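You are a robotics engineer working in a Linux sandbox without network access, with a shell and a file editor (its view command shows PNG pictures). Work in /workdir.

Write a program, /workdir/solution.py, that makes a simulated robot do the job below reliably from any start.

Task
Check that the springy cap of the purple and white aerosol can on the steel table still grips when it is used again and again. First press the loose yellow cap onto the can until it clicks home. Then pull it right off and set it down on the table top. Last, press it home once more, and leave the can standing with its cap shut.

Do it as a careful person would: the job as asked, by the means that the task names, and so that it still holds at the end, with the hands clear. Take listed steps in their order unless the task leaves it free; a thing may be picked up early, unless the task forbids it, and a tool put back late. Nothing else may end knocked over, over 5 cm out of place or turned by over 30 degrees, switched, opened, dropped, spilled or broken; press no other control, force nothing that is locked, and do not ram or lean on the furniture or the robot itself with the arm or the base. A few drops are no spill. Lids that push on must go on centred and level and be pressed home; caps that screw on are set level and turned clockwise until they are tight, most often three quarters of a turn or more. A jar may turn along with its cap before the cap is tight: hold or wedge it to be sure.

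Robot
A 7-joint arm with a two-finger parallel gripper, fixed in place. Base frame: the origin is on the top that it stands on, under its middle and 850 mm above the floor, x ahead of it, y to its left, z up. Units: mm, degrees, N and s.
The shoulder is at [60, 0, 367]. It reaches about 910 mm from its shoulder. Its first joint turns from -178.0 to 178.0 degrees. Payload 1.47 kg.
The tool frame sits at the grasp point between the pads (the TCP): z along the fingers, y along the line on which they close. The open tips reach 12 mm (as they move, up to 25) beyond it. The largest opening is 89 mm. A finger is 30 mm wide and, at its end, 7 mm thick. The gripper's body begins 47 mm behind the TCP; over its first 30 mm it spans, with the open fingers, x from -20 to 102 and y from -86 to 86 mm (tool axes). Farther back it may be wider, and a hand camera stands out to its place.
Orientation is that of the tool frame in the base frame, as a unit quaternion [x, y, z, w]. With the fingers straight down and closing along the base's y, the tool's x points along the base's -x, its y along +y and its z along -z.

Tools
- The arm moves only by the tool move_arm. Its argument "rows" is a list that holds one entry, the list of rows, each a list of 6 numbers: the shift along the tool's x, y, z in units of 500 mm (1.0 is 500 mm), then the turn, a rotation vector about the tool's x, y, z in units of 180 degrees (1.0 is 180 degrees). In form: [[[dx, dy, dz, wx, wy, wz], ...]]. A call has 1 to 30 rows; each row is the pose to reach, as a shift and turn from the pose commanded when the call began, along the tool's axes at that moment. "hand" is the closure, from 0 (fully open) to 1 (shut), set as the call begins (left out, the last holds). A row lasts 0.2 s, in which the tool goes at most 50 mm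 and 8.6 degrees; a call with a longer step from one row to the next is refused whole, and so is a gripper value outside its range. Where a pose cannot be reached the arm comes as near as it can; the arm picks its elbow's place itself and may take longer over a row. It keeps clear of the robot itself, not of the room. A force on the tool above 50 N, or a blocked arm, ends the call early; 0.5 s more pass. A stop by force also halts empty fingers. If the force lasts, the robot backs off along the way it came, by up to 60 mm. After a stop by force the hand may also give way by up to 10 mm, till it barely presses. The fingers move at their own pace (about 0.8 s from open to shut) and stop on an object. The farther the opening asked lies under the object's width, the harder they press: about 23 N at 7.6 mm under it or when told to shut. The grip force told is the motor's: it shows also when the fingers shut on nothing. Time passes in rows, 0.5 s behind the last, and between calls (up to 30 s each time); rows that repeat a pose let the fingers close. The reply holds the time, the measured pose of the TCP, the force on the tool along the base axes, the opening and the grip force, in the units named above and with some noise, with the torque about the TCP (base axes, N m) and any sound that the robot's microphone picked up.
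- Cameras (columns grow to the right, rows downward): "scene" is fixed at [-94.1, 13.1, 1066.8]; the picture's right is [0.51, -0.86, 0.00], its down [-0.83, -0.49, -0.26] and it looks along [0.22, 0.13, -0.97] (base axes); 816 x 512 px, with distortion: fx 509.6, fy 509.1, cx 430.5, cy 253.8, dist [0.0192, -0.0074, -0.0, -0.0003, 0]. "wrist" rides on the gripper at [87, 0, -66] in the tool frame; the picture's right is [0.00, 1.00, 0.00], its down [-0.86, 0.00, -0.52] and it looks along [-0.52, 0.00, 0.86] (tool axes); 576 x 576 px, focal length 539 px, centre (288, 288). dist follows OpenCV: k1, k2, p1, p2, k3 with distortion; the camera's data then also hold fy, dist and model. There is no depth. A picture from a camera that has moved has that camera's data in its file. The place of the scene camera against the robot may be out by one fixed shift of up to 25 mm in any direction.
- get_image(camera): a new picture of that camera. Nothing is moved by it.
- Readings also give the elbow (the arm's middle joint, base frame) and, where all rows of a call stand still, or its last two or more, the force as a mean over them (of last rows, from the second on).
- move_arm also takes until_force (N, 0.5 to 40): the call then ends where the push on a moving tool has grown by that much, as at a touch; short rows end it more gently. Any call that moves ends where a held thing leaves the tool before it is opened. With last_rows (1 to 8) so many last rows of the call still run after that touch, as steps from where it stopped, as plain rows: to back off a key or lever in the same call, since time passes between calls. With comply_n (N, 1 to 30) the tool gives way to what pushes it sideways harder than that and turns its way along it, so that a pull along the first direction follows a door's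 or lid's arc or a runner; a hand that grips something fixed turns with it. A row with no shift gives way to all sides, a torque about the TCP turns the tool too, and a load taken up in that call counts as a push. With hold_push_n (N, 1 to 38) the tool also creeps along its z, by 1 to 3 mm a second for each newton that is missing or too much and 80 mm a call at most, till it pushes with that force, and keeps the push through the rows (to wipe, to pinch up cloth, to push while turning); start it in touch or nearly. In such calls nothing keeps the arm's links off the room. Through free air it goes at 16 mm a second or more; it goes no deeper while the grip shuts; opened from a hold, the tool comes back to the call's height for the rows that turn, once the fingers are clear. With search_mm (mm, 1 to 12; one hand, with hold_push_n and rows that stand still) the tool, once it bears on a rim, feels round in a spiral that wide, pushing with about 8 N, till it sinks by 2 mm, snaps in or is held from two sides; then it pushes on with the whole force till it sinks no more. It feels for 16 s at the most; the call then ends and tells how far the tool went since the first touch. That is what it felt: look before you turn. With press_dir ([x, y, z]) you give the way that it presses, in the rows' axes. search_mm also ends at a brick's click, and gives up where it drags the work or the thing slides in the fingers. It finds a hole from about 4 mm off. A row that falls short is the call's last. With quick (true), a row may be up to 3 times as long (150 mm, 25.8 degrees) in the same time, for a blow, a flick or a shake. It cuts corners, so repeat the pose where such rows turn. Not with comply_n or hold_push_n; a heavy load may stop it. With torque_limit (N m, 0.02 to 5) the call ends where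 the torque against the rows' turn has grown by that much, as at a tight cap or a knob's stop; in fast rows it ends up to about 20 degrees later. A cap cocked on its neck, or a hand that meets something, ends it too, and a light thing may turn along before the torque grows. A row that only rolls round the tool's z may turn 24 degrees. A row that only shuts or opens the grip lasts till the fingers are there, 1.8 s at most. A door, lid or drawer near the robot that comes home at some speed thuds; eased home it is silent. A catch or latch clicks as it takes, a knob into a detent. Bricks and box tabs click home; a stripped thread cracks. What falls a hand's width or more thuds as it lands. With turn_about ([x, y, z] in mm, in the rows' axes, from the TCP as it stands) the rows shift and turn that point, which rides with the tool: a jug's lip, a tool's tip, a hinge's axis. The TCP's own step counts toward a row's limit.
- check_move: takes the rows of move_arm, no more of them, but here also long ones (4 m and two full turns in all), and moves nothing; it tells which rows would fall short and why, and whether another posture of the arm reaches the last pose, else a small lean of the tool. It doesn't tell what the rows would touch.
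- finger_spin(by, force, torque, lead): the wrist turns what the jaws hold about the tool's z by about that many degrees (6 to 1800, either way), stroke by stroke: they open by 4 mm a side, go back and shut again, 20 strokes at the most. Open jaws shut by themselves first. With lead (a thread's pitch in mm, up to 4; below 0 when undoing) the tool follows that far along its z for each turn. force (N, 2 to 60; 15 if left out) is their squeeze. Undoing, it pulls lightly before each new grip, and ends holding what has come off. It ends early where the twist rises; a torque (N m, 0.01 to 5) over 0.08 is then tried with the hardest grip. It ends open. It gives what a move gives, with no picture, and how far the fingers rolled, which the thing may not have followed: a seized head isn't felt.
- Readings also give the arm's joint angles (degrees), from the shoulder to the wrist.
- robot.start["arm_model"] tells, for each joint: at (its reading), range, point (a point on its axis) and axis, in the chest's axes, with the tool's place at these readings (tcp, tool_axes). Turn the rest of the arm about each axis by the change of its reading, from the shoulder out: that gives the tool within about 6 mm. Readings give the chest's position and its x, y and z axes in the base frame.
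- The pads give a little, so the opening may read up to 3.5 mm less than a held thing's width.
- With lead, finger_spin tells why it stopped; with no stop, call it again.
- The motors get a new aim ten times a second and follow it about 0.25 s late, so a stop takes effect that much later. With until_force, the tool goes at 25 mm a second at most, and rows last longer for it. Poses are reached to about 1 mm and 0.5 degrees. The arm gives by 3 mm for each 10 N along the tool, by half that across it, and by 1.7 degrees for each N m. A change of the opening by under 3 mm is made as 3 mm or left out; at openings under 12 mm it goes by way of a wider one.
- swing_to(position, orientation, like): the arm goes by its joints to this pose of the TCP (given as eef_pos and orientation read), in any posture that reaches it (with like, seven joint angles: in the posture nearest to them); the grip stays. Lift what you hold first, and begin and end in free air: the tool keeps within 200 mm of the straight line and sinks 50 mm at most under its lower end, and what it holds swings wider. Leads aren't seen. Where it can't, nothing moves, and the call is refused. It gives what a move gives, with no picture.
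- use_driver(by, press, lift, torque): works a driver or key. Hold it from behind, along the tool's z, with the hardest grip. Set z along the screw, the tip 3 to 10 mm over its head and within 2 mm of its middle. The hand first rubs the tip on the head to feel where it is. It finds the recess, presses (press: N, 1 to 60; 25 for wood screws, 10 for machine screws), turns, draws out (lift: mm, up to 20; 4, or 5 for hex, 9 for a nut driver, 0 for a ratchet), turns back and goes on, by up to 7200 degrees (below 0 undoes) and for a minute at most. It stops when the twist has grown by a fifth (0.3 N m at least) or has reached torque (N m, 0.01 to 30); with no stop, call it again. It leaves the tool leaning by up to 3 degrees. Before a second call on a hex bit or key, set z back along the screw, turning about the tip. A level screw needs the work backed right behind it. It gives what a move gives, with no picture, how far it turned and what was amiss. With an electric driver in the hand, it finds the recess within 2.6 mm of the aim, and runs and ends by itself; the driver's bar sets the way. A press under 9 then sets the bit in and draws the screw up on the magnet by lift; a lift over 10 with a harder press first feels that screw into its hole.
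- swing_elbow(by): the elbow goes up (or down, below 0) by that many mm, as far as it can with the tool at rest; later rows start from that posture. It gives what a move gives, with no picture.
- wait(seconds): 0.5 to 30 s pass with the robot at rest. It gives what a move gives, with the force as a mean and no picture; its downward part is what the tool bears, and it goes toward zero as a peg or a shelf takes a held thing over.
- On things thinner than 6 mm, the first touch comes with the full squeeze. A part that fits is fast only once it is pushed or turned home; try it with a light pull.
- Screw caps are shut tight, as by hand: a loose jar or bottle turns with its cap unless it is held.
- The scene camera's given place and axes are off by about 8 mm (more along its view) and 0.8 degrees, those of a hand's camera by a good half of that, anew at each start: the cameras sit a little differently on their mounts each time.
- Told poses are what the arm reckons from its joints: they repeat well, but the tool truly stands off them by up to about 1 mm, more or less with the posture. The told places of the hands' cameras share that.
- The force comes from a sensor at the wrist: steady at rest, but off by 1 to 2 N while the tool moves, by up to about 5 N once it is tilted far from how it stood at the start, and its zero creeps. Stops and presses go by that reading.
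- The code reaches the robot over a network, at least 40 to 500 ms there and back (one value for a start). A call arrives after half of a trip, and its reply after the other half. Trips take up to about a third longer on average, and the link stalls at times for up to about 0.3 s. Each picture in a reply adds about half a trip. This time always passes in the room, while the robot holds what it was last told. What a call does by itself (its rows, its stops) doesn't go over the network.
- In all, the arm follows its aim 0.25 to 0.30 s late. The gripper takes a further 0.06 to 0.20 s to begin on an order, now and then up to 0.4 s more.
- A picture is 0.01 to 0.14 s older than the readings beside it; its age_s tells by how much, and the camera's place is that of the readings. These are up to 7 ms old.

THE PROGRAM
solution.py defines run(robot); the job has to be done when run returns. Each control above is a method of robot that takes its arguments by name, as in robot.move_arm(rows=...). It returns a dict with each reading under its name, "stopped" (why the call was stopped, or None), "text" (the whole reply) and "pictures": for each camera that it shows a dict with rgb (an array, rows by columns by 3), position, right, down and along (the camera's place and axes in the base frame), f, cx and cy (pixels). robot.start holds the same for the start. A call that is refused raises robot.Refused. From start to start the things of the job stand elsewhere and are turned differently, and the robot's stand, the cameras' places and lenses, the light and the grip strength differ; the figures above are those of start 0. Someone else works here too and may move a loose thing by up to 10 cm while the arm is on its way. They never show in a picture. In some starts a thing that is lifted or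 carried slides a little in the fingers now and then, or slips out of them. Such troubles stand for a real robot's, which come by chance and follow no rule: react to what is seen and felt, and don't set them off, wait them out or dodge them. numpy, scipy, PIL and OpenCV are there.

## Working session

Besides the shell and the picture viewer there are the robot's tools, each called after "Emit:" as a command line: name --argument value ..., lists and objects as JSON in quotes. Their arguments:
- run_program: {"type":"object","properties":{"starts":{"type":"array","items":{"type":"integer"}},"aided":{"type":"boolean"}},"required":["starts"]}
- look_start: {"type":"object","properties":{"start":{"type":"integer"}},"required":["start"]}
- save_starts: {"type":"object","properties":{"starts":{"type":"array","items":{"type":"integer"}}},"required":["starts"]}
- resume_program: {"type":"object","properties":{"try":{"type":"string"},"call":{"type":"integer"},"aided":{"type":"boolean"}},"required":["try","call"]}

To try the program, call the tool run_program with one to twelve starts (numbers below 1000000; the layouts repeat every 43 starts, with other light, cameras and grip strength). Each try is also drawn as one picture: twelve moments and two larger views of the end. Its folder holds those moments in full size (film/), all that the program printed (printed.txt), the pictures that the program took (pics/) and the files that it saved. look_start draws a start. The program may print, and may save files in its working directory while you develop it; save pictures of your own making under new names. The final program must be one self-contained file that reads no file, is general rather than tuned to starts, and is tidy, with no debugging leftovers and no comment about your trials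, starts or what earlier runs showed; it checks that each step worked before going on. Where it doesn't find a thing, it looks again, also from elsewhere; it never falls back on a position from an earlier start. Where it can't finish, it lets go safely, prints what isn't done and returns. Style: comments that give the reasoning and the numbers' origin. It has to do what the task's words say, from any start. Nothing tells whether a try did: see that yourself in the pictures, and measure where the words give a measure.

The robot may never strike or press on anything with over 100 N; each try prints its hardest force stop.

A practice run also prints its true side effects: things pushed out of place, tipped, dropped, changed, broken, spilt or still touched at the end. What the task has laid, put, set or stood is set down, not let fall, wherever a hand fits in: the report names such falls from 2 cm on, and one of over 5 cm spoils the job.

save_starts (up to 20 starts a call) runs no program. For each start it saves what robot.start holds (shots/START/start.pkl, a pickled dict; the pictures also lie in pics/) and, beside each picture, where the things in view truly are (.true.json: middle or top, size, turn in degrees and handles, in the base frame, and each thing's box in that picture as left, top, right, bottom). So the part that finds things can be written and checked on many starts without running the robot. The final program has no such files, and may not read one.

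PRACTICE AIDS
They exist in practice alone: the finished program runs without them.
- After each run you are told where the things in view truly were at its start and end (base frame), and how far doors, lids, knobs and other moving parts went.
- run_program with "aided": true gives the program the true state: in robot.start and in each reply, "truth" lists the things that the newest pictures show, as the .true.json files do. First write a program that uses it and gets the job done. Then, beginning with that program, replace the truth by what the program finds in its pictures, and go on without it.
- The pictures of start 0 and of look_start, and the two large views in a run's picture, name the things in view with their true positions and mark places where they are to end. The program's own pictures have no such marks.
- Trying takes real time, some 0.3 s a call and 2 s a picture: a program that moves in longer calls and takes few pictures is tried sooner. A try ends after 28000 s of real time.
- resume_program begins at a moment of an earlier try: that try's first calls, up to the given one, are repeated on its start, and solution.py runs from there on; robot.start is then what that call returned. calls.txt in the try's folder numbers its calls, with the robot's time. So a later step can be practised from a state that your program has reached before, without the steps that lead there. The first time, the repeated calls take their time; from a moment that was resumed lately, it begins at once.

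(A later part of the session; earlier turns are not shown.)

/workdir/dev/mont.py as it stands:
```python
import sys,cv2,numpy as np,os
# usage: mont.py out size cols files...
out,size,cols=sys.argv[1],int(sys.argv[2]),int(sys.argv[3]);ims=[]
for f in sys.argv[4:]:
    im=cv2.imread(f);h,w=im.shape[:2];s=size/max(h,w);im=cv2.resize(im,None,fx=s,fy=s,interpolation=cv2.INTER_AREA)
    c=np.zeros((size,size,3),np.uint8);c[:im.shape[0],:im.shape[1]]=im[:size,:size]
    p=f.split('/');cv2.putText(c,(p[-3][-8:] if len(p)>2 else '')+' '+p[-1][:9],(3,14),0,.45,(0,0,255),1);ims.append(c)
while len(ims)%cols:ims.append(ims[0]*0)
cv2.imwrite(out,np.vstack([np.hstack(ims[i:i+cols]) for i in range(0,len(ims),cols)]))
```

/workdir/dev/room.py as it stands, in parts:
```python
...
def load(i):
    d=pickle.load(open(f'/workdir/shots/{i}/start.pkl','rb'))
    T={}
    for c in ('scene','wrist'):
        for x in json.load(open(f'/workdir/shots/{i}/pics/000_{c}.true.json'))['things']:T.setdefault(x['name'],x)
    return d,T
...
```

Emit:
run_program --starts '[0,1]' --aided true

```text
start 0: the program ran to its end; ended at 304 s after 203 calls; force stops 0; side effects: none; picture: runs/038_start0/film.png
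truly, at the start (base frame, mm): aerosol can middle [201.0, 187.0, 115.0], turned -8.0 degrees; white hand towel middle [170.0, 393.0, 272.0], its own corners [[105.0, 456.0, 73.0], [242.0, 331.0, 75.0], [246.0, 331.0, 107.0], [112.0, 464.0, 107.0]], 5% lying open; lever of the door to the golf den middle [460.0, -42.0, 92.0], turned to -0.0 degrees (shut 0.0, open 40.0)
truly, at the end (base frame, mm): aerosol can middle [170.0, 190.0, 115.0], turned -4.0 degrees; white hand towel middle [170.0, 393.0, 272.0], its own corners [[105.0, 456.0, 73.0], [242.0, 331.0, 75.0], [246.0, 331.0, 107.0], [112.0, 464.0, 107.0]], 5% lying open; lid middle [55.0, 261.0, 30.0], turned -66.0 degrees; nail brush middle [177.0, 318.0, 15.0], turned -45.0 degrees
truly, parts that move: lever of the door to the golf den turns from 0 (shut) to 40 (open) degrees: -0 at the start, -0 to -0 on the way, -0 at the end

182 press_cap/line_up/look PIC wrist [('aer', [170.0, 190.0, 115.0], 0), ('lid', [184.0, 188.0, 267.0], 0)]
    rim [168.9 189.9 215.2] tilt [1.  0.3] seat [169.1 189.4 198.8] tilt [-0.1  0.3] diff [-0.3  0.6 16.4]
183 t268 press_cap/line_up [178.7 187.5 271.1] F [ 0.4 -0.1 -0.1] w 56.1   
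184 press_cap/line_up/look PIC wrist [('aer', [170.0, 190.0, 115.0], 0), ('lid', [184.0, 187.0, 269.0], 0)]
    rim [169.  188.8 217.6] tilt [0.6 0.2] seat [169.2 189.4 198.7] tilt [-0.1  0.3] diff [-0.2 -0.6 18.9]
185 t270 press_cap/line_up [179.1 188.7 270. ] F [ 0.6 -0.3 -0.1] w 56.1   
186 press_cap/line_up/look PIC wrist [('aer', [170.0, 190.0, 115.0], 0), ('lid', [184.0, 188.0, 268.0], 0)]
    rim [169.2 190.3 216.2] tilt [0.8 0.2] seat [169.3 189.6 198.9] tilt [-0.1  0.2] diff [-0.1  0.7 17.3]
187 t272 press_cap/line_up [179.8 188.  271.1] F [ 0.3 -0.3  0. ] w 56.1   
188 press_cap/line_up/look PIC wrist [('aer', [170.0, 190.0, 115.0], 0), ('lid', [185.0, 187.0, 269.0], 0)]
    rim [169.8 189.4 217.3] tilt [0.9 0.2] seat [168.9 189.5 198.2] tilt [-0.2  0.2] diff [ 0.9 -0.1 19.2]
189 t274 press_cap/line_up [178.1 188.5 269.7] F [ 0.5 -0.1 -0.1] w 56.1   
190 press_cap/find/look PIC scene [('aer', [170.0, 190.0, 115.0], 0), ('lid', [183.0, 187.0, 268.0], 0)]
191 t276 press_cap/find/travel/rise [178.2 187.7 340.3] F [ 0.2 -0.2 -0.3] w 56.1 [-88  59 151 153 -18  83  92]  
192 t278 press_cap/find/travel [221.2 142.4 340.3] F [ 0.3 -0.2  0. ] w 56.1 [-106   66  148  156  -18   83  109]  
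193 press_cap/find/look PIC wrist [('aer', [170.0, 190.0, 115.0], 0), ('lid', [225.0, 139.0, 338.0], 6)]
Not done: the cap did not click home
194 t283 let_go/set_down_cap/go_over/travel [ 55.9 266.6 340.5] F [0.5 0.4 0.1] w 56.1 [-36  43 138 140 -22  88  26]  
195 let_go/set_down_cap/look PIC wrist [('aer', [170.0, 190.0, 115.0], 0), ('lid', [56.0, 272.0, 338.0], 6)]
196 t285 let_go/set_down_cap [ 55.4 264.2 270.6] F [0.5 0.  0.1] w 56.1   
197 t293 let_go/set_down_cap [ 55.2 265.2  67.6] F [ 0.3  0.  -0.1] w 56.1   
198 t296 let_go/set_down_cap [ 55.8 264.8  42.6] F [ 0.2  0.1 -0.1] w 56.1   
199 t298 let_go/set_down_cap/grip [ 55.8 264.7  42.6] F [0.2 0.2 0. ] w 88.7   
200 t300 let_go/set_down_cap [ 55.8 265.1 140.3] F [ 0.3  0.  -0.1] w 88.7   
201 let_go/set_down_cap/look PIC wrist [('aer', [170.0, 190.0, 115.0], 0), ('lid', [55.0, 261.0, 30.0], 0)]
202 t302 let_go/grip [ 55.9 265.1 140.2] F [ 0.3 -0.   0. ] w 88.7   
203 t304 rise [ 56.6 264.2 340. ] F [ 0.3 -0.1 -0.2] w 88.7

start 1: the program ran to its end; ended at 226 s after 162 calls; force stops 0; side effects: none; picture: runs/038_start1/film.png
truly, at the start (base frame, mm): aerosol can middle [36.0, -226.0, 115.0], turned 9.0 degrees; steel side table top [153.0, -87.0, 0.0], turned -135.0 degrees; white hand towel middle [393.0, -241.0, 272.0], its own corners [[456.0, -176.0, 73.0], [331.0, -313.0, 75.0], [331.0, -317.0, 107.0], [464.0, -183.0, 107.0]], 5% lying open; paper roll of the paper towel holder middle [393.0, -201.0, 826.0], turned to 0.0 degrees (shut 0.0, open 360.0); lid middle [269.0, -127.0, 30.0], turned -135.0 degrees
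truly, at the end (base frame, mm): aerosol can middle [47.0, -227.0, 115.0], turned -23.0 degrees; steel side table top [153.0, -87.0, 0.0], turned -135.0 degrees; lid middle [47.0, -227.0, 230.0], turned 153.0 degrees; white hand towel middle [393.0, -241.0, 272.0], its own corners [[456.0, -176.0, 73.0], [331.0, -313.0, 75.0], [331.0, -317.0, 107.0], [464.0, -183.0, 107.0]], 5% lying open; lever of the door to the golf den middle [-42.0, -531.0, 92.0], turned to -0.0 degrees (shut 0.0, open 40.0); nail brush middle [318.0, -247.0, 15.0], turned -135.0 degrees
truly, parts that move: paper roll of the paper towel holder turns from 0 (shut) to 360 (open) degrees: 0 at the start, 0 to 0 on the way, 0 at the end; lever of the door to the golf den turns from 0 (shut) to 40 (open) degrees: -0 at the start, -0 to -0 on the way, -0 at the end
ip [  71.4 -167.2  234.3] F [-0.5  0.4  1.5] w 65.7   
137 t194 return_can/lift [  71.4 -167.7  244. ] F [-0.1  0.1 -5.2] w 65.7   
138 t195 return_can/carry [  39.2 -186.2  245.5] F [-0.2 -3.3  3.3] w 55.2   
139 t198 return_can/lift [  40.3 -184.8  253.6] F [-0.2 -1.3  0.8] w 0.0  stopped in row 7: the held thing left the tool; th 
140 t200 return_can/release/grip [  40.3 -185.1  253.6] F [-0.2 -0.2 -0.4] w 88.8   
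141 t201 return_can/release [  40.1 -184.7  294.6] F [-0.2 -0.3 -0.2] w 88.8   
142 return_can/grip_can/shut_can/look PIC wrist [('aer', [47.0, -181.0, 116.0], 2), ('lid', [48.0, -184.0, 231.0], 2)]
    rim [  46.4 -191.   202.3] tilt [-0.  -2.9] seat [  46.1 -188.7  200.7] tilt [ 0.2 -0. ] diff [ 0.4 -2.3  1.6]
143 t202 return_can/grip_can [  40.1 -185.1  290.5] F [ 0.1 -0.3 -0.3] w 88.8   
144 t205 return_can/grip_can [  40.4 -184.4  232.7] F [-0.2 -0.7  0. ] w 88.8   
145 t206 return_can/grip_can [  40.3 -184.4  232.6] F [-0.1 -0.4 -0.1] w 88.8   
146 t208 return_can/grip_can/grip [  40.5 -184.7  233.2] F [ 0.4 -0.6  0.1] w 66.0   
147 t210 return_can/lift [  40.5 -184.5  243.3] F [-0.1 -0.2 -5.3] w 66.0   
148 t211 return_can/carry [  40.  -185.8  242.7] F [ 0.1  0.1 -5.2] w 66.0   
149 t212 return_can/carry [  39.  -189.8  244. ] F [-0.1 -0.3 -5.2] w 66.0   
150 t213 return_can/carry [  39.2 -194.3  242.5] F [ 0.  -0.2 -5.3] w 66.0   
151 t214 return_can/carry [  38.9 -198.5  243.4] F [-0.2 -0.2 -5.2] w 66.0   
152 t215 return_can/carry [  38.2 -202.2  243.7] F [-0.1 -0.1 -5.1] w 66.0   
153 t216 return_can/carry [  38.5 -207.3  243.2] F [-0.3  0.  -5.1] w 66.0   
154 t217 return_can/carry [  37.9 -211.5  243.7] F [-0.1 -0.6 -5.2] w 66.0   
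155 t217 return_can/carry [  38.  -216.6  242.2] F [-0.1  0.1 -5.2] w 66.0   
156 t218 return_can/carry [  37.5 -220.2  243.7] F [-0.3 -0.2 -5. ] w 66.0   
157 t219 return_can/carry [  36.4 -224.9  243.2] F [ 0.  -0.5 -5.3] w 66.0   
158 t222 return_can/stand_can [  36.6 -225.8  233. ] F [-0.2 -0.6 -5.2] w 65.7  stopped in row 11: the force on the tool changed b 
159 t224 return_can/release/grip [  36.1 -225.   232.8] F [-0.2 -0.4 -0.7] w 88.8   
160 t225 return_can/release [  36.4 -224.3  295. ] F [ 0.   0.  -0.2] w 88.8   
161 shut_can/look PIC wrist [('aer', [47.0, -227.0, 115.0], 0), ('lid', [47.0, -227.0, 230.0], 0)]
    rim [  42.1 -227.9  201.2] tilt [-0.8  0.1] seat [  42.  -227.9  200.8] tilt [-0.1  0.2] diff [0.1 0.  0.4]
Done
162 t226 rise [  35.8 -225.   340.3] F [-0.1 -0.1 -0.4] w 88.8
```

```bash
cd /workdir; head -110 runs/038_start0/printed.txt | cut -c1-220
```

```text
1 find/look PIC scene [('aer', [201.0, 187.0, 115.0], 0)]
2 t6 find/travel [ 42.5 213.8 339.4] F [ 0.  -0.1  0. ] w 88.7 [ 78 -59  22 156   7  80 -96]  
3 t7 find/travel [ 43.4 215.2 339.7] F [0.1 0.  0.1] w 88.7 [ 77 -59  22 156   7  80 -96]  
4 find/look PIC wrist [('aer', [201.0, 187.0, 115.0], 0), ('lid', [56.0, 269.0, 30.0], 0)]
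5 t9 press_cap/pick_cap/grip [ 43.3 215.2 339.7] F [0.2 0.  0.2] w 88.7   
6 t13 press_cap/pick_cap/go_over/travel [ 58.3 266.2 340.6] F [ 0.3  0.  -0.2] w 88.7 [ 36 -44  42 140  23  88 -27]  
7 t14 press_cap/pick_cap [ 59.1 266.5 270.4] F [-0.1  0.1  0.3] w 88.7   
8 t20 press_cap/pick_cap [ 59.  267.6 139.4] F [0. 0. 0.] w 88.7   
9 press_cap/pick_cap/look PIC wrist [('aer', [201.0, 187.0, 115.0], 0), ('lid', [56.0, 269.0, 30.0], 0)]
10 t22 press_cap/pick_cap [ 56.  264.9 100.5] F [0.  0.3 0. ] w 88.7   
11 t26 press_cap/pick_cap [ 55.6 265.5  33. ] F [0.2 0.1 0. ] w 88.7   
12 t28 press_cap/pick_cap/grip [ 55.6 265.9  33.4] F [0.2 0.1 1. ] w 57.4   
13 t29 press_cap/pick_cap [ 54.6 264.7  79.4] F [ 0.   0.2 -0.1] w 57.4   
14 t31 press_cap/pick_cap/rise [ 54.6 263.5 340.4] F [ 0.   0.3 -0.2] w 57.4   
15 t36 press_cap/go_over/travel [200.9 181.6 338.8] F [ 0.  -0.2 -0.1] w 57.4 [-100   55  151  153  -12   80   88]  
16 press_cap/line_up/look PIC wrist [('aer', [201.0, 187.0, 115.0], 0), ('lid', [203.0, 181.0, 336.0], 0)]
17 t37 press_cap/line_up [200.7 181.7 307.9] F [ 0.2 -0.3 -0.1] w 57.4   
18 press_cap/line_up/look PIC wrist [('aer', [201.0, 187.0, 115.0], 0), ('lid', [203.0, 181.0, 305.0], 0)]
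    rim [186.7 186.8 255.1] tilt [ 2. -1.] seat [199.5 185.9 198.8] tilt [0.2 0.1] diff [-12.8   0.9  56.2]
19 t40 press_cap/line_up [212.9 180.1 308.1] F [ 0.3 -0.2 -0. ] w 57.4   
20 press_cap/line_up/look PIC wrist [('aer', [201.0, 187.0, 115.0], 0), ('lid', [215.0, 180.0, 305.0], 0)]
    rim [199.4 185.4 255.5] tilt [ 1.7 -1. ] seat [199.7 186.1 198.8] tilt [0.2 0.2] diff [-0.3 -0.7 56.7]
21 t42 press_cap/line_up [213.1 181.2 269.6] F [ 0.  -0.1  0.1] w 57.4   
22 press_cap/line_up/look PIC wrist [('aer', [201.0, 187.0, 115.0], 0), ('lid', [215.0, 181.0, 267.0], 0)]
    rim [199.3 186.2 216.8] tilt [ 2.1 -0.6] seat [199.1 186.2 198.1] tilt [-0.1  0.2] diff [ 0.3 -0.  18.7]
23 t46 press_cap [214.5 181.6 242.4] F [ 0.4 -0.8  7.8] w 57.4   
24 t47 press_cap/rise [212.9 181.2 336.2] F [ 0.1 -0.2  0. ] w 57.4   
25 t48 press_cap/go_over/travel [199.7 185.8 340.4] F [ 0.2 -0.4 -0.1] w 57.4 [-99  54 151 152 -11  80  87]  
26 press_cap/line_up/look PIC wrist [('aer', [201.0, 187.0, 115.0], 0), ('lid', [203.0, 185.0, 337.0], 6)]
27 t49 press_cap/line_up [199.6 185.8 307.6] F [ 0.  -0.2 -0.1] w 57.4   
28 press_cap/line_up/look PIC wrist [('aer', [201.0, 187.0, 115.0], 0), ('lid', [203.0, 185.0, 305.0], 6)]
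    rim [185.3 190.9 255.6] tilt [ 4.6 -1.6] seat [199.2 185.9 199. ] tilt [0.2 0.2] diff [-13.9   5.   56.6]
29 t50 press_cap/line_up [209.7 182.6 308.9] F [ 0.2  0.  -0.1] w 57.4   
30 press_cap/line_up/look PIC wrist [('aer', [201.0, 187.0, 115.0], 0), ('lid', [213.0, 182.0, 306.0], 1)]
    rim [197.8 186.2 254.5] tilt [2.8 0.1] seat [199.9 185.9 199.3] tilt [-0.2  0.2] diff [-2.1  0.3 55.2]
31 t52 press_cap/line_up [211.1 182.2 271.2] F [ 0.2 -0.2 -0.1] w 57.4   
32 press_cap/line_up/look PIC wrist [('aer', [201.0, 187.0, 115.0], 0), ('lid', [215.0, 181.0, 269.0], 1)]
    rim [199.4 185.6 217. ] tilt [ 2.7 -0. ] seat [199.1 186.  198. ] tilt [-0.2  0.2] diff [ 0.3 -0.4 19. ]
33 t56 press_cap [212.7 182.6 243.1] F [ 0.5 -0.8  5.4] w 57.4   
34 t58 press_cap/rise [211.1 182.6 337.2] F [0.4 0.  0.1] w 56.7   
35 t58 press_cap/go_over/travel [200.6 185.3 340.4] F [ 0.4  0.  -0.1] w 56.7 [-99  54 150 152 -12  80  87]  
36 press_cap/line_up/look PIC wrist [('aer', [201.0, 187.0, 115.0], 0), ('lid', [204.0, 184.0, 338.0], 8)]
37 t60 press_cap/line_up [200.6 185.5 307.8] F [ 0.4 -0.1  0.1] w 56.7   
38 press_cap/line_up/look PIC wrist [('aer', [201.0, 187.0, 115.0], 0), ('lid', [204.0, 185.0, 305.0], 8)]
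    rim [185.7 190.7 255.5] tilt [ 6.3 -2.1] seat [199.5 185.9 199.2] tilt [0.1 0.1] diff [-13.8   4.8  56.3]
39 t61 press_cap/line_up [208.5 182.6 309.1] F [0.4 0.  0. ] w 56.7   
40 press_cap/line_up/look PIC wrist [('aer', [201.0, 187.0, 115.0], 0), ('lid', [212.0, 182.0, 307.0], 1)]
    rim [197.7 186.2 254.3] tilt [ 2.  -0.4] seat [199.9 186.  198.8] tilt [-0.1  0.2] diff [-2.2  0.3 55.5]
41 t63 press_cap/line_up [210.8 182.4 271.6] F [0.4 0.1 0. ] w 56.7   
42 press_cap/line_up/look PIC wrist [('aer', [201.0, 187.0, 115.0], 0), ('lid', [215.0, 182.0, 269.0], 1)]
    rim [200.1 186.1 216.9] tilt [ 2.3 -0.3] seat [199.5 186.1 198.3] tilt [-0.2  0.2] diff [ 0.6 -0.1 18.7]
43 t65 press_cap/line_up [210.  182.  270.6] F [ 0.2 -0.1  0. ] w 56.7   
44 press_cap/line_up/look PIC wrist [('aer', [201.0, 187.0, 115.0], 0), ('lid', [214.0, 181.0, 268.0], 1)]
    rim [199.6 185.7 216.1] tilt [ 1.9 -0.3] seat [199.6 186.2 198. ] tilt [-0.2  0.2] diff [-0.1 -0.5 18.1]
45 t69 press_cap [211.3 183.4 243.4] F [-0.9 -1.4  6.3] w 57.4   
46 t70 press_cap/rise [209.3 183.  337. ] F [ 0.2  0.1 -0.3] w 56.7   
47 t72 press_cap/go_over/travel [201.3 185.4 340.2] F [ 0.5 -0.1 -0.2] w 56.7 [-104   56  154  154  -10   78   99]  
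48 press_cap/line_up/look PIC wrist [('aer', [201.0, 187.0, 115.0], 0), ('lid', [205.0, 184.0, 338.0], 8)]
49 t73 press_cap/line_up [200.6 185.  306.4] F [ 0.3 -0.2 -0.4] w 56.7   
50 press_cap/line_up/look PIC wrist [('aer', [201.0, 187.0, 115.0], 0), ('lid', [204.0, 183.0, 304.0], 8)]
    rim [187.4 195.  254.2] tilt [ 6.4 -5. ] seat [199.9 186.3 199.1] tilt [0.2 0.1] diff [-12.6   8.7  55.1]
51 t74 press_cap/line_up [207.7 181.4 309.1] F [ 0.3 -0.1 -0.2] w 56.7   
52 press_cap/line_up/look PIC wrist [('aer', [201.0, 187.0, 115.0], 0), ('lid', [212.0, 179.0, 307.0], 1)]
    rim [199.4 186.2 254.2] tilt [1.1 0.2] seat [200.  185.9 198.9] tilt [-0.1  0.2] diff [-0.6  0.3 55.3]
53 t77 press_cap/line_up [208.  181.  271.4] F [ 0.3  0.  -0.1] w 65.1   
54 press_cap/line_up/look PIC wrist [('aer', [201.0, 187.0, 115.0], 0), ('lid', [212.0, 179.0, 271.0], 1)]
    rim [209.1 179.  237. ] tilt [0.3 0.9] seat [199.6 186.2 197.7] tilt [-0.1  0.2] diff [ 9.5 -7.2 39.3]
55 t79 press_cap/line_up [198.7 188.4 250.3] F [0.3 0.  0. ] w 65.1   
56 press_cap/line_up/look PIC wrist [('aer', [201.0, 187.0, 115.0], 0), ('lid', [202.0, 186.0, 250.0], 1)]
    rim [199.7 186.3 215.9] tilt [0.4 0.8] seat [199.3 186.3 197.8] tilt [-0.2  0.3] diff [ 0.4 -0.  18.2]
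57 t83 press_cap [199.8 189.6 230.5] F [0.1 0.  0.6] w 65.1  stopped in row 15: the force on the tool changed b ['heard: snap']
58 t85 press_cap/release/grip [199.  189.1 230.3] F [ 0.2 -0.1  0. ] w 88.7   
59 t87 press_cap/release [198.9 188.2 295.6] F [ 0.3 -0.2 -0.1] w 88.7   
60 pull_cap/grip_can/shut_can/look PIC wrist [('aer', [202.0, 187.0, 115.0], 0), ('lid', [202.0, 187.0, 230.0], 0)]
    rim [199.3 186.7 194.6] tilt [-0.   0.1] seat [200.9 185.7 199. ] tilt [-0.   0.3] diff [-1.6  1.  -4.4]
61 pull_cap/grip_can/find/look PIC scene [('aer', [202.0, 187.0, 115.0], 0), ('lid', [202.0, 187.0, 230.0], 0)]
62 t88 pull_cap/grip_can/find/travel/rise [198.4 188.5 340.2] F [ 0.3  0.  -0.1] w 88.7 [-100   55  157  154  -15   79  107]  
63 t91 pull_cap/grip_can/find/travel [265.3  67.6 340.3] F [ 0.3 -0.1  0. ] w 88.7 [-125   68  146  155  -21   84  112]  
64 pull_cap/grip_can/find/look PIC wrist [('aer', [202.0, 187.0, 115.0], 0), ('lid', [202.0, 187.0, 230.0], 0)]
65 t94 pull_cap/grip_can/go_over/travel [207.7 164.2 339.2] F [ 0.4  0.  -0.1] w 88.7 [-95  60 145 152 -18  85  85]  
66 t95 pull_cap/grip_can [206.8 163.8 295.1] F [ 0.3 -0.2  0.1] w 88.7   
67 pull_cap/grip_can/shut_can/look PIC wrist [('aer', [202.0, 187.0, 115.0], 0), ('lid', [202.0, 187.0, 230.0], 0)]
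    rim [198.2 186.2 195.4] tilt [0.2 0. ] seat [200.3 185.4 198.7] tilt [0.2 0.2] diff [-2.1  0.8 -3.2]
68 t96 pull_cap/grip_can [199.8 190.3 290.2] F [ 0.4 -0.1  0. ] w 88.7   
69 t99 pull_cap/grip_can [199.2 189.1 233.5] F [ 0.3 -0.1  0.1] w 88.7   
70 t100 pull_cap/grip_can [199.3 189.1 233.6] F [ 0.3 -0.1  0.1] w 88.7   
71 t102 pull_cap/grip_can/grip [199.2 188.8 233.8] F [ 0.2 -0.7  0.4] w 64.8   
72 t104 pull_cap/lift [199.9 188.9 242.7] F [ 0.3 -0.2 -5.1] w 64.8   
73 t105 pull_cap/carry [199.5 188.7 243.3] F [ 0.5 -0.1 -5.1] w 64.8   
74 t106 pull_cap/carry [180.8 191.8 242.7] F [ 0.2  0.1 -5.1] w 64.8   
75 t108 pull_cap/rub/stand_can [180.8 192.4 234.2] F [ 0.1 -0.1 -5. ] w 64.8  stopped in row 7: the force on the tool changed by 
76 t110 pull_cap/rub [180.7 192.5 238. ] F [ 0.3 -0.1 -5.3] w 64.8   
77 t113 pull_cap/rub [176.7 192.5 248.2] F [ 0.3 -0.1 -5.1] w 64.8   
78 t114 pull_cap/rub [180.2 192.3 238. ] F [ 0.3  0.  -5. ] w 64.8   
79 t118 pull_cap/rub [174.5 192.  247.5] F [ 0.5 -0.1 -5.1] w 64.8   
80 t119 pull_cap/rub [178.8 192.2 237.8] F [ 0.4  0.  -5.2] w 64.8   
81 t122 pull_cap/rub [172.  192.5 247.4] F [ 0.3 -0.2 -5. ] w 64.8   
82 t124 pull_cap/rub [177.  192.3 237.5] F [ 0.3  0.  -4.9] w 64.8   
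83 t127 pull_cap/rub [170.6 192.4 247.7] F [ 0.4 -0.1 -5.3] w 64.8   
84 t128 pull_cap/rub [175.2 192.3 237.9] F [ 0.4 -0.1 -5.1] w 64.8   
85 t131 pull_cap/rub [168.8 192.5 248. ] F [ 0.3 -0.1 -5.1] w 64.8   
86 t132 pull_cap/rub [172.2 192.4 238.4] F [ 0.2  0.1 -4.9] w 64.8   
87 t136 pull_cap/rub [166.6 192.1 247.8] F [ 0.6 -0.  -5.2] w 64.8   
88 t137 pull_cap/rub [170.1 192.1 238.1] F [ 0.3 -0.2 -5.1] w 64.8   
89 t140 pull_cap/rub [164.5 192.7 247.4] F [ 0.4 -0.  -0.1] w 64.8   ['heard: pop']
90 t142 pull_cap/lift [164.2 192.4 258.2] F [ 0.4 -0.1 -0. ] w 64.8   
91 t144 pull_cap [164.  192.2 294.5] F [ 0.3  0.1 -0.2] w 64.8   
92 look PIC wrist [('aer', [170.0, 190.0, 115.0], 0), ('lid', [166.0, 192.0, 291.0], 1)]
93 t145 set_down_cap/go_over/travel/rise [164.7 192.1 340.5] F [ 0.4 -0.1 -0.1] w 64.8 [-88  59 149 153 -14  83  89]  
94 t149 set_down_cap/go_over/travel [ 55.  265.5 339.9] F [0.2 0.6 0. ] w 64.8 [-39  42 140 140 -21  87  24]  
```

```bash
cd /workdir; head -150 runs/038_start1/printed.txt | cut -c1-200
```

```text
1 find/look PIC scene [('aer', [36.0, -226.0, 115.0], 0), ('lid', [269.0, -127.0, 30.0], 0)]
2 t6 find/travel [  70.8 -213.7  339.7] F [-0.2  0.2 -0.1] w 88.8 [-111  -55    8  156   18   83   68]  
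3 find/look PIC wrist [('aer', [36.0, -226.0, 115.0], 0), ('lid', [269.0, -127.0, 30.0], 0)]
4 t9 find/travel [ 201.5 -163.2  340.4] F [-0.2 -0.1 -0.2] w 88.8 [-90 -57  20 154  27  88  57]  
5 find/look PIC wrist [('aer', [36.0, -226.0, 115.0], 0), ('lid', [269.0, -127.0, 30.0], 0)]
6 t12 find/travel [ -63.3 -175.2  339.9] F [ 0.1 -0.6 -0.1] w 88.8 [-133  -54   -3  156    9   80   78]  
7 find/look PIC wrist [('aer', [36.0, -226.0, 115.0], 0)]
8 t14 press_cap/pick_cap/grip [ -63.1 -175.5  340. ] F [ 0.  -0.3 -0.1] w 88.8   
9 t18 press_cap/pick_cap/go_over/travel [ 269.7 -124.7  339.8] F [-0.1  0.1 -0.2] w 88.8 [-81 -54  29 151  32  88  53]  
10 t19 press_cap/pick_cap [ 269.8 -125.8  269.8] F [ 0.2 -0.2  0. ] w 88.8   
11 t25 press_cap/pick_cap [ 269.3 -125.4  140.5] F [ 0.1  0.2 -0.2] w 88.8   
12 press_cap/pick_cap/look PIC wrist [('aer', [36.0, -226.0, 115.0], 0), ('lid', [269.0, -127.0, 30.0], 0)]
13 t26 press_cap/pick_cap [ 265.9 -132.4  100. ] F [-0.1  0.  -0.2] w 88.8   
14 t29 press_cap/pick_cap [ 266.5 -132.1   32.9] F [ 0.2  0.  -0.1] w 88.8   
15 t31 press_cap/pick_cap/grip [ 266.8 -132.4   33.8] F [-0.3  0.2  3.2] w 57.2   
16 t33 press_cap/pick_cap [ 265.3 -131.2   78.9] F [ 0.1 -0.1 -0.2] w 56.8   
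17 t35 press_cap/pick_cap/rise [ 265.6 -131.9  340.4] F [ 0.   0.2 -0.3] w 56.8   
18 t38 press_cap/go_over/travel [  32.5 -224.5  340.2] F [ 0.  -0.1 -0.2] w 56.8 [-111  -47    2  152   12   81   55]  
19 press_cap/line_up/look PIC wrist [('aer', [36.0, -226.0, 115.0], 0), ('lid', [38.0, -223.0, 336.0], 0)]
20 t40 press_cap/line_up [  33.2 -223.5  303.2] F [0.1 0.  0.2] w 56.8   
21 press_cap/line_up/look PIC wrist [('aer', [36.0, -226.0, 115.0], 0), ('lid', [38.0, -223.0, 299.0], 0)]
    rim [  47.1 -220.4  254.9] tilt [-3.8 -1.3] seat [  31.  -227.   200.7] tilt [-0.1  0.2] diff [16.1  6.6 54.2]
22 t41 press_cap/line_up [  19.8 -229.   304.4] F [0.4 0.1 0. ] w 56.8   
23 press_cap/line_up/look PIC wrist [('aer', [36.0, -226.0, 115.0], 0), ('lid', [25.0, -228.0, 300.0], 4)]
    rim [  31.4 -227.2  255.4] tilt [-1.5 -0.8] seat [  31.2 -227.   200.9] tilt [-0.3  0.2] diff [ 0.2 -0.1 54.6]
24 t43 press_cap/line_up [  20.  -228.9  267.6] F [ 0.1 -0.1  0.1] w 56.8   
25 press_cap/line_up/look PIC wrist [('aer', [36.0, -226.0, 115.0], 0), ('lid', [25.0, -228.0, 263.0], 4)]
    rim [  30.9 -227.   218.9] tilt [-1.5 -1.4] seat [  30.7 -227.2  201.4] tilt [-0.3  0.2] diff [ 0.2  0.2 17.5]
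26 t47 press_cap [  18.5 -229.7  240.9] F [-1.3  0.7  5.2] w 57.2   
27 t48 press_cap/rise [  20.1 -228.5  337.5] F [ 0.3 -0.3 -0.5] w 65.7   
28 t49 press_cap/go_over/travel [  31.8 -229.   339.7] F [-0.3 -0.2 -0.5] w 66.0 [-112  -46    4  152   13   81   59]  
29 press_cap/line_up/look PIC wrist [('aer', [36.0, -226.0, 115.0], 0), ('lid', [33.0, -229.0, 338.0], 15)]
30 t50 press_cap/line_up [  31.8 -228.5  284.6] F [ 0.1  0.  -0.5] w 66.0   
31 press_cap/line_up/look PIC wrist [('aer', [36.0, -226.0, 115.0], 0), ('lid', [33.0, -228.0, 282.0], 15)]
    rim [  32.4 -229.9  254.9] tilt [-6.5  3.4] seat [  31.7 -226.   197.8] tilt [-0.3  0.1] diff [ 0.7 -3.9 57. ]
32 t51 press_cap/line_up [  34.  -226.7  284.8] F [ 0.   0.1 -0.3] w 66.0   
33 press_cap/line_up/look PIC wrist [('aer', [36.0, -226.0, 115.0], 0), ('lid', [35.0, -227.0, 282.0], 10)]
    rim [  33.  -225.5  253.9] tilt [-4. -2.] seat [  30.7 -226.8  201.1] tilt [-0.3  0.2] diff [ 2.3  1.2 52.8]
34 t52 press_cap/line_up [  33.5 -226.4  284.1] F [ 0.3 -0.1 -0.1] w 66.0   
35 press_cap/line_up/look PIC wrist [('aer', [36.0, -226.0, 115.0], 0), ('lid', [35.0, -226.0, 282.0], 6)]
    rim [  31.3 -225.6  254.9] tilt [-5.3 -3. ] seat [  30.9 -226.6  201. ] tilt [-0.3  0.2] diff [ 0.4  1.  53.8]
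36 t53 press_cap/line_up [  35.9 -226.2  284.4] F [ 0.2  0.1 -0.2] w 66.0   
37 press_cap/line_up/look PIC wrist [('aer', [36.0, -226.0, 115.0], 0), ('lid', [37.0, -226.0, 282.0], 0)]
    rim [  31.1 -227.2  255.6] tilt [-0.7  0.1] seat [  31.6 -226.2  199.6] tilt [-0.3  0.1] diff [-0.5 -1.  56.1]
38 t55 press_cap/line_up [  36.5 -224.5  245.9] F [ 0.3 -0.1 -0.4] w 66.0   
39 press_cap/line_up/look PIC wrist [('aer', [36.0, -226.0, 115.0], 0), ('lid', [37.0, -225.0, 243.0], 0)]
    rim [  31.6 -225.6  216.8] tilt [-0.7  0.2] seat [  33.4 -225.1  192.3] tilt [-0.3 -0.1] diff [-1.9 -0.5 24.6]
40 t57 press_cap/line_up [  37.8 -223.7  239.7] F [ 0.4  0.  -0.1] w 66.0   
41 press_cap/line_up/look PIC wrist [('aer', [36.0, -226.0, 115.0], 0), ('lid', [39.0, -224.0, 237.0], 0)]
    rim [  33.2 -225.   210.6] tilt [-1.   0.2] seat [  33.4 -225.2  193. ] tilt [-0.3 -0.1] diff [-0.1  0.2 17.6]
42 t60 press_cap [  37.6 -225.6  232.4] F [-0.1  0.3  0.4] w 66.0  stopped in row 9: the force on the tool changed by ['heard: snap']
43 t62 press_cap/release/grip [  38.2 -224.2  232.1] F [-0.  -0.1 -0.1] w 88.8   
44 t63 press_cap/release [  38.1 -223.1  296.2] F [0. 0. 0.] w 88.8   
45 pull_cap/grip_can/shut_can/look PIC wrist [('aer', [36.0, -224.0, 115.0], 0), ('lid', [36.0, -224.0, 230.0], 0)]
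    rim [  31.5 -225.3  202.4] tilt [-0.5  0.1] seat [  31.8 -225.3  199.3] tilt [-0.3  0.1] diff [-0.3 -0.   3.2]
46 t64 pull_cap/grip_can [  38.  -226.7  288.8] F [ 0.4 -0.1 -0.1] w 88.8   
47 t67 pull_cap/grip_can [  37.  -225.1  233.8] F [0.2 0.  0.1] w 88.8   
48 t68 pull_cap/grip_can [  37.  -225.   233.5] F [ 0.1 -0.  -0. ] w 88.8   
49 t70 pull_cap/grip_can/grip [  37.  -224.8  233.6] F [0.1 0.4 0.2] w 66.0   
50 t72 pull_cap/lift [  37.  -225.3  243.1] F [ 0.3  0.  -5.1] w 66.0   
51 t73 pull_cap/carry [  37.1 -225.2  243.7] F [-0.1 -0.1 -5.2] w 66.0   
52 t74 pull_cap/carry [  37.4 -219.9  242.4] F [ 0.   0.1 -5.6] w 66.0   
53 t75 pull_cap/carry [  37.5 -216.   243.2] F [-0.1  0.1 -5.5] w 66.0   
54 t76 pull_cap/carry [  38.5 -211.6  243.3] F [-0.1  0.1 -5.6] w 66.0   
55 t77 pull_cap/carry [  37.9 -207.5  243.3] F [-0.1 -0.2 -5.3] w 66.0   
56 t77 pull_cap/carry [  38.2 -202.9  243.2] F [ 0.   0.  -5.5] w 66.0   
57 t78 pull_cap/carry [  39.  -198.5  243.4] F [-0.2 -0.1 -4.9] w 66.0   
58 t80 pull_cap/carry [  38.7 -194.7  243.2] F [ 0.   0.  -5.1] w 66.0   
59 t80 pull_cap/carry [  39.1 -190.3  244.7] F [-0.1 -0.2 -0.5] w 66.0   ['heard: pop']
60 t82 pull_cap/lift [  39.1 -189.9  252.3] F [-0.3  0.  -0.3] w 66.0   
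61 t84 pull_cap [  39.4 -189.4  295.1] F [ 0.1  0.2 -0.2] w 66.0   
62 look PIC wrist [('aer', [69.0, -165.0, 118.0], 6), ('lid', [39.0, -189.0, 291.0], 14)]
63 t85 set_down_cap/go_over/travel/rise [  39.4 -189.2  340.2] F [ 0.2  0.2 -0.5] w 66.0 [-99 -50  -2 152   3  88  23]  
64 t88 set_down_cap/go_over/travel [ 266.7 -131.2  339.9] F [ 0.   0.1 -0.3] w 66.0 [-84 -54  30 150  34  89  52]  
65 set_down_cap/look PIC wrist [('aer', [72.0, -164.0, 118.0], 6), ('lid', [267.0, -131.0, 336.0], 15)]
66 t89 set_down_cap [ 265.  -133.1  270.5] F [-0.2  0.  -0.3] w 66.0   
67 t99 set_down_cap [ 267.2 -133.3   46.3] F [ 0.   0.  -0.2] w 66.0   
68 t100 set_down_cap [ 266.9 -132.9   40.6] F [-0.2  0.1 -0.2] w 66.0  stopped in row 4: the force on the tool changed by 
69 t102 set_down_cap/grip [ 266.9 -132.6   40.5] F [-0.1 -0.  -0.3] w 88.8   
70 t104 set_down_cap [ 265.9 -133.   139.6] F [-0.4  0.  -0.2] w 88.8   
71 set_down_cap/look PIC wrist [('aer', [74.0, -160.0, 115.0], 0), ('lid', [271.0, -124.0, 30.0], 0)]
72 t106 press_cap/pick_cap/grip [ 266.3 -133.2  139.6] F [-0.2  0.  -0.1] w 88.8   
73 t108 press_cap/pick_cap/go_over/travel/rise [ 265.8 -133.9  339.9] F [-0.4 -0.2 -0.1] w 88.8 [-82 -53  28 151  32  87  53]  
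74 t108 press_cap/pick_cap/go_over/travel [ 268.8 -128.5  340.4] F [-0.1 -0.2 -0.1] w 88.8 [-81 -54  28 151  32  87  54]  
75 t109 press_cap/pick_cap [ 267.7 -128.2  270.3] F [ 0.1  0.2 -0.3] w 88.8   
76 t115 press_cap/pick_cap [ 268.3 -130.   140. ] F [0.2 0.1 0.1] w 88.8   
77 press_cap/pick_cap/look PIC wrist [('aer', [74.0, -160.0, 115.0], 0), ('lid', [271.0, -124.0, 30.0], 0)]
78 t116 press_cap/pick_cap [ 267.9 -128.6  100. ] F [ 0.  -0.1 -0.6] w 88.8   
79 t120 press_cap/pick_cap [ 267.6 -128.8   32.8] F [ 0.1 -0.2 -0.3] w 88.8   
80 t122 press_cap/pick_cap/grip [ 267.3 -128.5   33.6] F [ 0.1 -0.2  2.2] w 56.8   
81 t123 press_cap/pick_cap [ 268.1 -129.1   78.9] F [ 0.1 -0.1 -0.5] w 56.4   
82 t126 press_cap/pick_cap/rise [ 268.2 -129.4  340.3] F [ 0.1  0.1 -0.5] w 56.4   
83 t128 press_cap/go_over/travel [  65.4 -173.7  339.4] F [ 0.   0.  -0.4] w 56.4 [-94 -54   0 154   4  90  21]  
84 press_cap/line_up/look PIC wrist [('aer', [74.0, -160.0, 115.0], 0), ('lid', [68.0, -169.0, 336.0], 0)]
85 t130 press_cap/line_up [  65.7 -174.2  303.4] F [ 0.  -0.2 -0.3] w 56.4   
86 press_cap/line_up/look PIC wrist [('aer', [74.0, -160.0, 115.0], 0), ('lid', [68.0, -169.0, 300.0], 0)]
    rim [  71.2 -160.5  254.9] tilt [-0.7 -3.4] seat [  71.3 -165.3  201. ] tilt [-0.3  0. ] diff [-0.1  4.8 53.8]
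87 t131 press_cap/line_up [  66.2 -175.8  304.4] F [ 0.1 -0.2 -0.7] w 56.4   
88 press_cap/line_up/look PIC wrist [('aer', [74.0, -160.0, 115.0], 0), ('lid', [68.0, -171.0, 301.0], 3)]
    rim [  71.6 -165.3  256.1] tilt [-1. -1.] seat [  71.3 -165.4  200.9] tilt [-0.3 -0.2] diff [ 0.4  0.2 55.1]
89 t133 press_cap/line_up [  65.4 -175.8  266.9] F [ 0.3 -0.2 -0.5] w 56.4   
90 press_cap/line_up/look PIC wrist [('aer', [74.0, -160.0, 115.0], 0), ('lid', [68.0, -171.0, 263.0], 3)]
    rim [  70.9 -165.1  218.5] tilt [-1.4 -0.5] seat [  70.9 -165.5  201.5] tilt [-0.3 -0.1] diff [-0.   0.4 17. ]
91 t137 press_cap [  65.1 -177.3  241.6] F [-1.4 -0.8  6.1] w 56.8   
92 t138 press_cap/rise [  65.1 -176.2  336.4] F [-0.2 -0.3 -0.4] w 65.7   
93 t139 press_cap/go_over/travel [  72.8 -165.   340.4] F [-0.1 -0.3 -0.4] w 65.7 [-92 -56   0 155   4  92  20]  
94 press_cap/line_up/look PIC wrist [('aer', [74.0, -160.0, 115.0], 0), ('lid', [73.0, -163.0, 338.0], 12)]
95 t140 press_cap/line_up [  72.6 -164.8  285.5] F [ 0.3 -0.7 -0.5] w 65.7   
96 press_cap/line_up/look PIC wrist [('aer', [74.0, -160.0, 115.0], 0), ('lid', [73.0, -163.0, 283.0], 12)]
    rim [  73.3 -163.6  255.3] tilt [-4.6 -6.7] seat [  71.5 -165.6  201. ] tilt [-0.3  0. ] diff [ 1.7  2.  54.3]
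97 t142 press_cap/line_up [  73.4 -162.8  285. ] F [ 0.  -0.4 -0.4] w 65.7   
98 press_cap/line_up/look PIC wrist [('aer', [74.0, -160.0, 115.0], 0), ('lid', [74.0, -161.0, 283.0], 4)]
    rim [  71.8 -163.8  255.3] tilt [ 0.2 -3.5] seat [  71.4 -164.8  200.2] tilt [-0.4 -0.1] diff [ 0.3  1.  55.1]
99 t143 press_cap/line_up [  72.2 -162.1  284.5] F [ 0.1 -0.4 -0.3] w 65.7   
100 press_cap/line_up/look PIC wrist [('aer', [74.0, -160.0, 115.0], 0), ('lid', [73.0, -160.0, 282.0], 1)]
    rim [  71.  -165.   255.1] tilt [-0.5 -0.5] seat [  71.4 -164.3  199.8] tilt [-0.4 -0.1] diff [-0.5 -0.7 55.2]
101 t145 press_cap/line_up [  72.9 -161.9  247.2] F [-0.1 -0.1 -0.2] w 65.7   
102 press_cap/line_up/look PIC wrist [('aer', [74.0, -160.0, 115.0], 0), ('lid', [73.0, -160.0, 245.0], 1)]
    rim [  71.4 -164.9  217.7] tilt [-0.1 -0.4] seat [  71.3 -165.1  201.3] tilt [-0.3 -0.2] diff [ 0.1  0.2 16.4]
103 t148 press_cap [  73.2 -162.4  232. ] F [-0.3 -0.8  0.2] w 65.7  stopped in row 14: the force on the tool changed b ['heard: snap']
104 t150 press_cap/release/grip [  72.7 -161.5  232.3] F [-0.  -0.2 -0.1] w 88.8   
105 t152 press_cap/release [  72.6 -161.   294.8] F [ 0.2 -0.5 -0.3] w 88.8   
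106 return_can/grip_can/shut_can/look PIC wrist [('aer', [74.0, -160.0, 115.0], 0), ('lid', [74.0, -160.0, 230.0], 0)]
    rim [  71.9 -165.1  202.2] tilt [-0.4 -0.6] seat [  71.7 -164.5  199.9] tilt [-0.4 -0.1] diff [ 0.3 -0.6  2.3]
107 t153 return_can/grip_can [  73.5 -162.5  290.3] F [ 0.  -0.4 -0.2] w 88.8   
108 t156 return_can/grip_can [  73.  -162.7  232.9] F [ 0.   0.  -0.1] w 88.8   
109 t157 return_can/grip_can [  73.  -162.7  233. ] F [ 0.  -0.1 -0.1] w 88.8   
110 t159 return_can/grip_can/grip [  73.  -162.8  233.2] F [ 0.1 -0.2  0.2] w 65.7   
111 t161 return_can/lift [  73.7 -162.9  243. ] F [ 0.  -0.3 -5. ] w 65.7   
112 t162 return_can/carry [  39.2 -185.8  244.6] F [1.1 0.  2.9] w 65.7   ['heard: pop']
113 t164 return_can/lift [  39.2 -185.3  252.6] F [ 0.4  0.2 -0.5] w 65.7   
114 t166 return_can/press_cap/go_over/travel/rise [  39.5 -185.4  339.7] F [ 0.2 -0.1 -0.6] w 65.7 [-96 -50  -2 152   1  89  13]  
115 t166 return_can/press_cap/go_over/travel [  38.3 -185.7  340.9] F [-0.2 -0.1 -0.3] w 65.7 [-96 -49  -3 152   1  89  13]  
116 return_can/press_cap/line_up/look PIC wrist [('aer', [73.0, -161.0, 115.0], 0), ('lid', [39.0, -183.0, 338.0], 11)]
117 t168 return_can/press_cap/line_up [  38.3 -186.6  285.1] F [-0.1  0.1 -0.6] w 65.7   
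118 return_can/press_cap/line_up/look PIC wrist [('aer', [73.0, -161.0, 115.0], 0), ('lid', [39.0, -184.0, 283.0], 11)]
    rim [  39.1 -184.1  252.9] tilt [-2.9 -6.2] seat [  71.1 -166.2  201.3] tilt [-0.3 -0.1] diff [-32.  -17.9  51.7]
119 t169 return_can/press_cap/line_up [  72.2 -164.8  285.5] F [ 0.  -0.2 -0.3] w 65.7   
120 return_can/press_cap/line_up/look PIC wrist [('aer', [73.0, -161.0, 115.0], 0), ('lid', [73.0, -162.0, 282.0], 4)]
    rim [  71.4 -165.6  254.4] tilt [-1. -3.] seat [  70.7 -165.4  200.1] tilt [-0.4 -0.2] diff [ 0.7 -0.2 54.3]
121 t171 return_can/press_cap/line_up [  71.2 -164.   248.7] F [0.3 0.1 0. ] w 65.7   
122 return_can/press_cap/line_up/look PIC wrist [('aer', [73.0, -161.0, 115.0], 0), ('lid', [72.0, -162.0, 246.0], 4)]
    rim [  70.5 -164.9  217.6] tilt [-0.9 -2.8] seat [  70.4 -166.6  202.4] tilt [-0.4 -0.2] diff [ 0.1  1.6 15.2]
123 t173 return_can/press_cap/line_up [  71.3 -166.   251.6] F [ 0.1  0.2 -0.4] w 65.7   
124 return_can/press_cap/line_up/look PIC wrist [('aer', [73.0, -161.0, 115.0], 0), ('lid', [72.0, -164.0, 249.0], 4)]
    rim [  70.7 -166.9  220.7] tilt [-0.7 -2.8] seat [  70.8 -166.   201.2] tilt [-0.3 -0.2] diff [-0.1 -0.9 19.5]
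125 t175 return_can/press_cap/line_up [  71.1 -165.1  250.7] F [ 0.2 -0.1 -0.3] w 65.7   
126 return_can/press_cap/line_up/look PIC wrist [('aer', [73.0, -161.0, 115.0], 0), ('lid', [72.0, -163.0, 248.0], 4)]
    rim [  70.1 -166.2  219.5] tilt [-0.9 -2.8] seat [  70.6 -166.6  202.1] tilt [-0.3 -0.2] diff [-0.4  0.5 17.4]
127 t177 return_can/press_cap/line_up [  71.3 -166.3  250.5] F [ 0.1 -0.1 -0.1] w 65.7   
```

```bash
cd /workdir; python dev/mont.py dev/m.jpg 576 3 runs/038_start0/pics/{009,018,022,054,056,060}_wrist.png
```

```text
[ WARN:0@0.008] global loadsave.cpp:275 findDecoder imread_('runs/038_start0/pics/009_wrist.png'): can't open/read file: check file path/integrity
Traceback (most recent call last):
  File "/workdir/dev/mont.py", line 5, in <module>
    im=cv2.imread(f);h,w=im.shape[:2];s=size/max(h,w);im=cv2.resize(im,None,fx=s,fy=s,interpolation=cv2.INTER_AREA)
                         ^^^^^^^^
AttributeError: 'NoneType' object has no attribute 'shape'
```

View /workdir/dev/m.jpg

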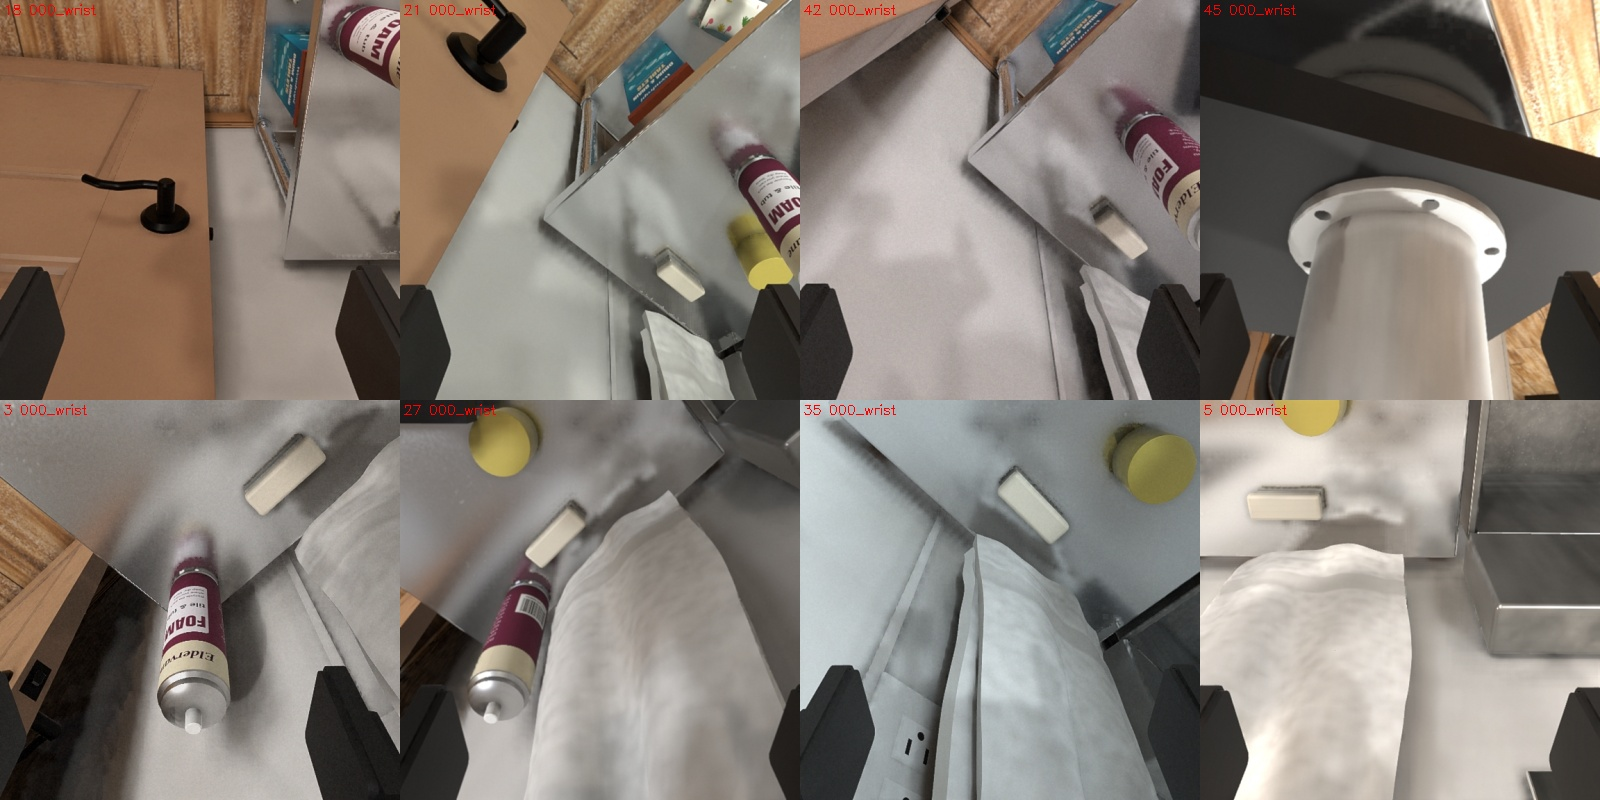

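```bash
cd /workdir; ls runs/038_start0 ; ls runs/038_start0/pics | grep png | tr '\n' ' '; head -12 runs/038_start0/calls.txt | cut -c1-150
```

```text
calls.txt
film
film.png
piclog.json
pics
printed.txt
solution.py
000_scene.png 000_wrist.png 001_scene.png 005_wrist.png 012_wrist.png 021_wrist.png 024_wrist.png 026_wrist.png 028_wrist.png 033_wrist.png 035_wrist.png 037_wrist.png 040_wrist.png 045_wrist.png 047_wrist.png 049_wrist.png 052_wrist.png 054_wrist.png 059_wrist.png 061_wrist.png 064_wrist.png 066_wrist.png 069_wrist.png 074_wrist.png 075_scene.png 078_wrist.png 082_wrist.png 114_wrist.png 117_wrist.png 124_wrist.png 131_wrist.png 140_wrist.png 142_wrist.png 144_wrist.png 146_wrist.png 151_wrist.png 153_wrist.png 155_wrist.png 157_wrist.png 159_wrist.png 164_wrist.png 166_wrist.png 168_wrist.png 170_wrist.png 172_wrist.png 174_wrist.png 179_wrist.png 181_wrist.png 183_wrist.png 185_wrist.png 190_wrist.png 192_wrist.png 194_wrist.png 196_wrist.png 198_wrist.png 203_wrist.png 205_wrist.png 207_wrist.png 209_wrist.png 211_wrist.png 213_wrist.png 215_wrist.png 217_wrist.png 220_wrist.png 222_scene.png 225_wrist.png 227_wrist.png 234_wrist.png 1 0.1 s get_image
2 5.9 s move_arm
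3 6.8 s move_arm
4 6.8 s get_image
5 8.8 s move_arm
6 13.2 s move_arm
7 14.2 s move_arm
8 20.1 s move_arm
9 20.2 s get_image
10 21.6 s move_arm
11 25.6 s move_arm
12 27.7 s move_arm
```

```bash
cd /workdir; cat > dev/data.py <<'E'
import glob,json,os,numpy as np,cv2
def pic(f):
    j=json.load(open(f[:-4]+'.json'));p={k:(np.array(v) if isinstance(v,list) else v) for k,v in j.items()};p['rgb']=cv2.imread(f)[...,::-1].copy();return p
def entries(run):
    fs=sorted((f for f in glob.glob(run+'/pics/*.png') if not os.path.basename(f).startswith('000')),key=lambda f:int(os.path.basename(f).split('_')[0]))
    if not os.path.exists(run+'/piclog.json'):return []
    L=json.load(open(run+'/piclog.json'))
    for f,e in zip(fs,L):e['file']=f
    return L
if __name__=='__main__':
    import sys
    print(' '.join(e['file'] for e in entries(sys.argv[1]) if str(e['n']) in sys.argv[2:]))
E
python dev/mont.py dev/m.jpg 576 3 $(python dev/data.py runs/038_start0 9 18 22 54 56 60)
```

```text
(no output)
```

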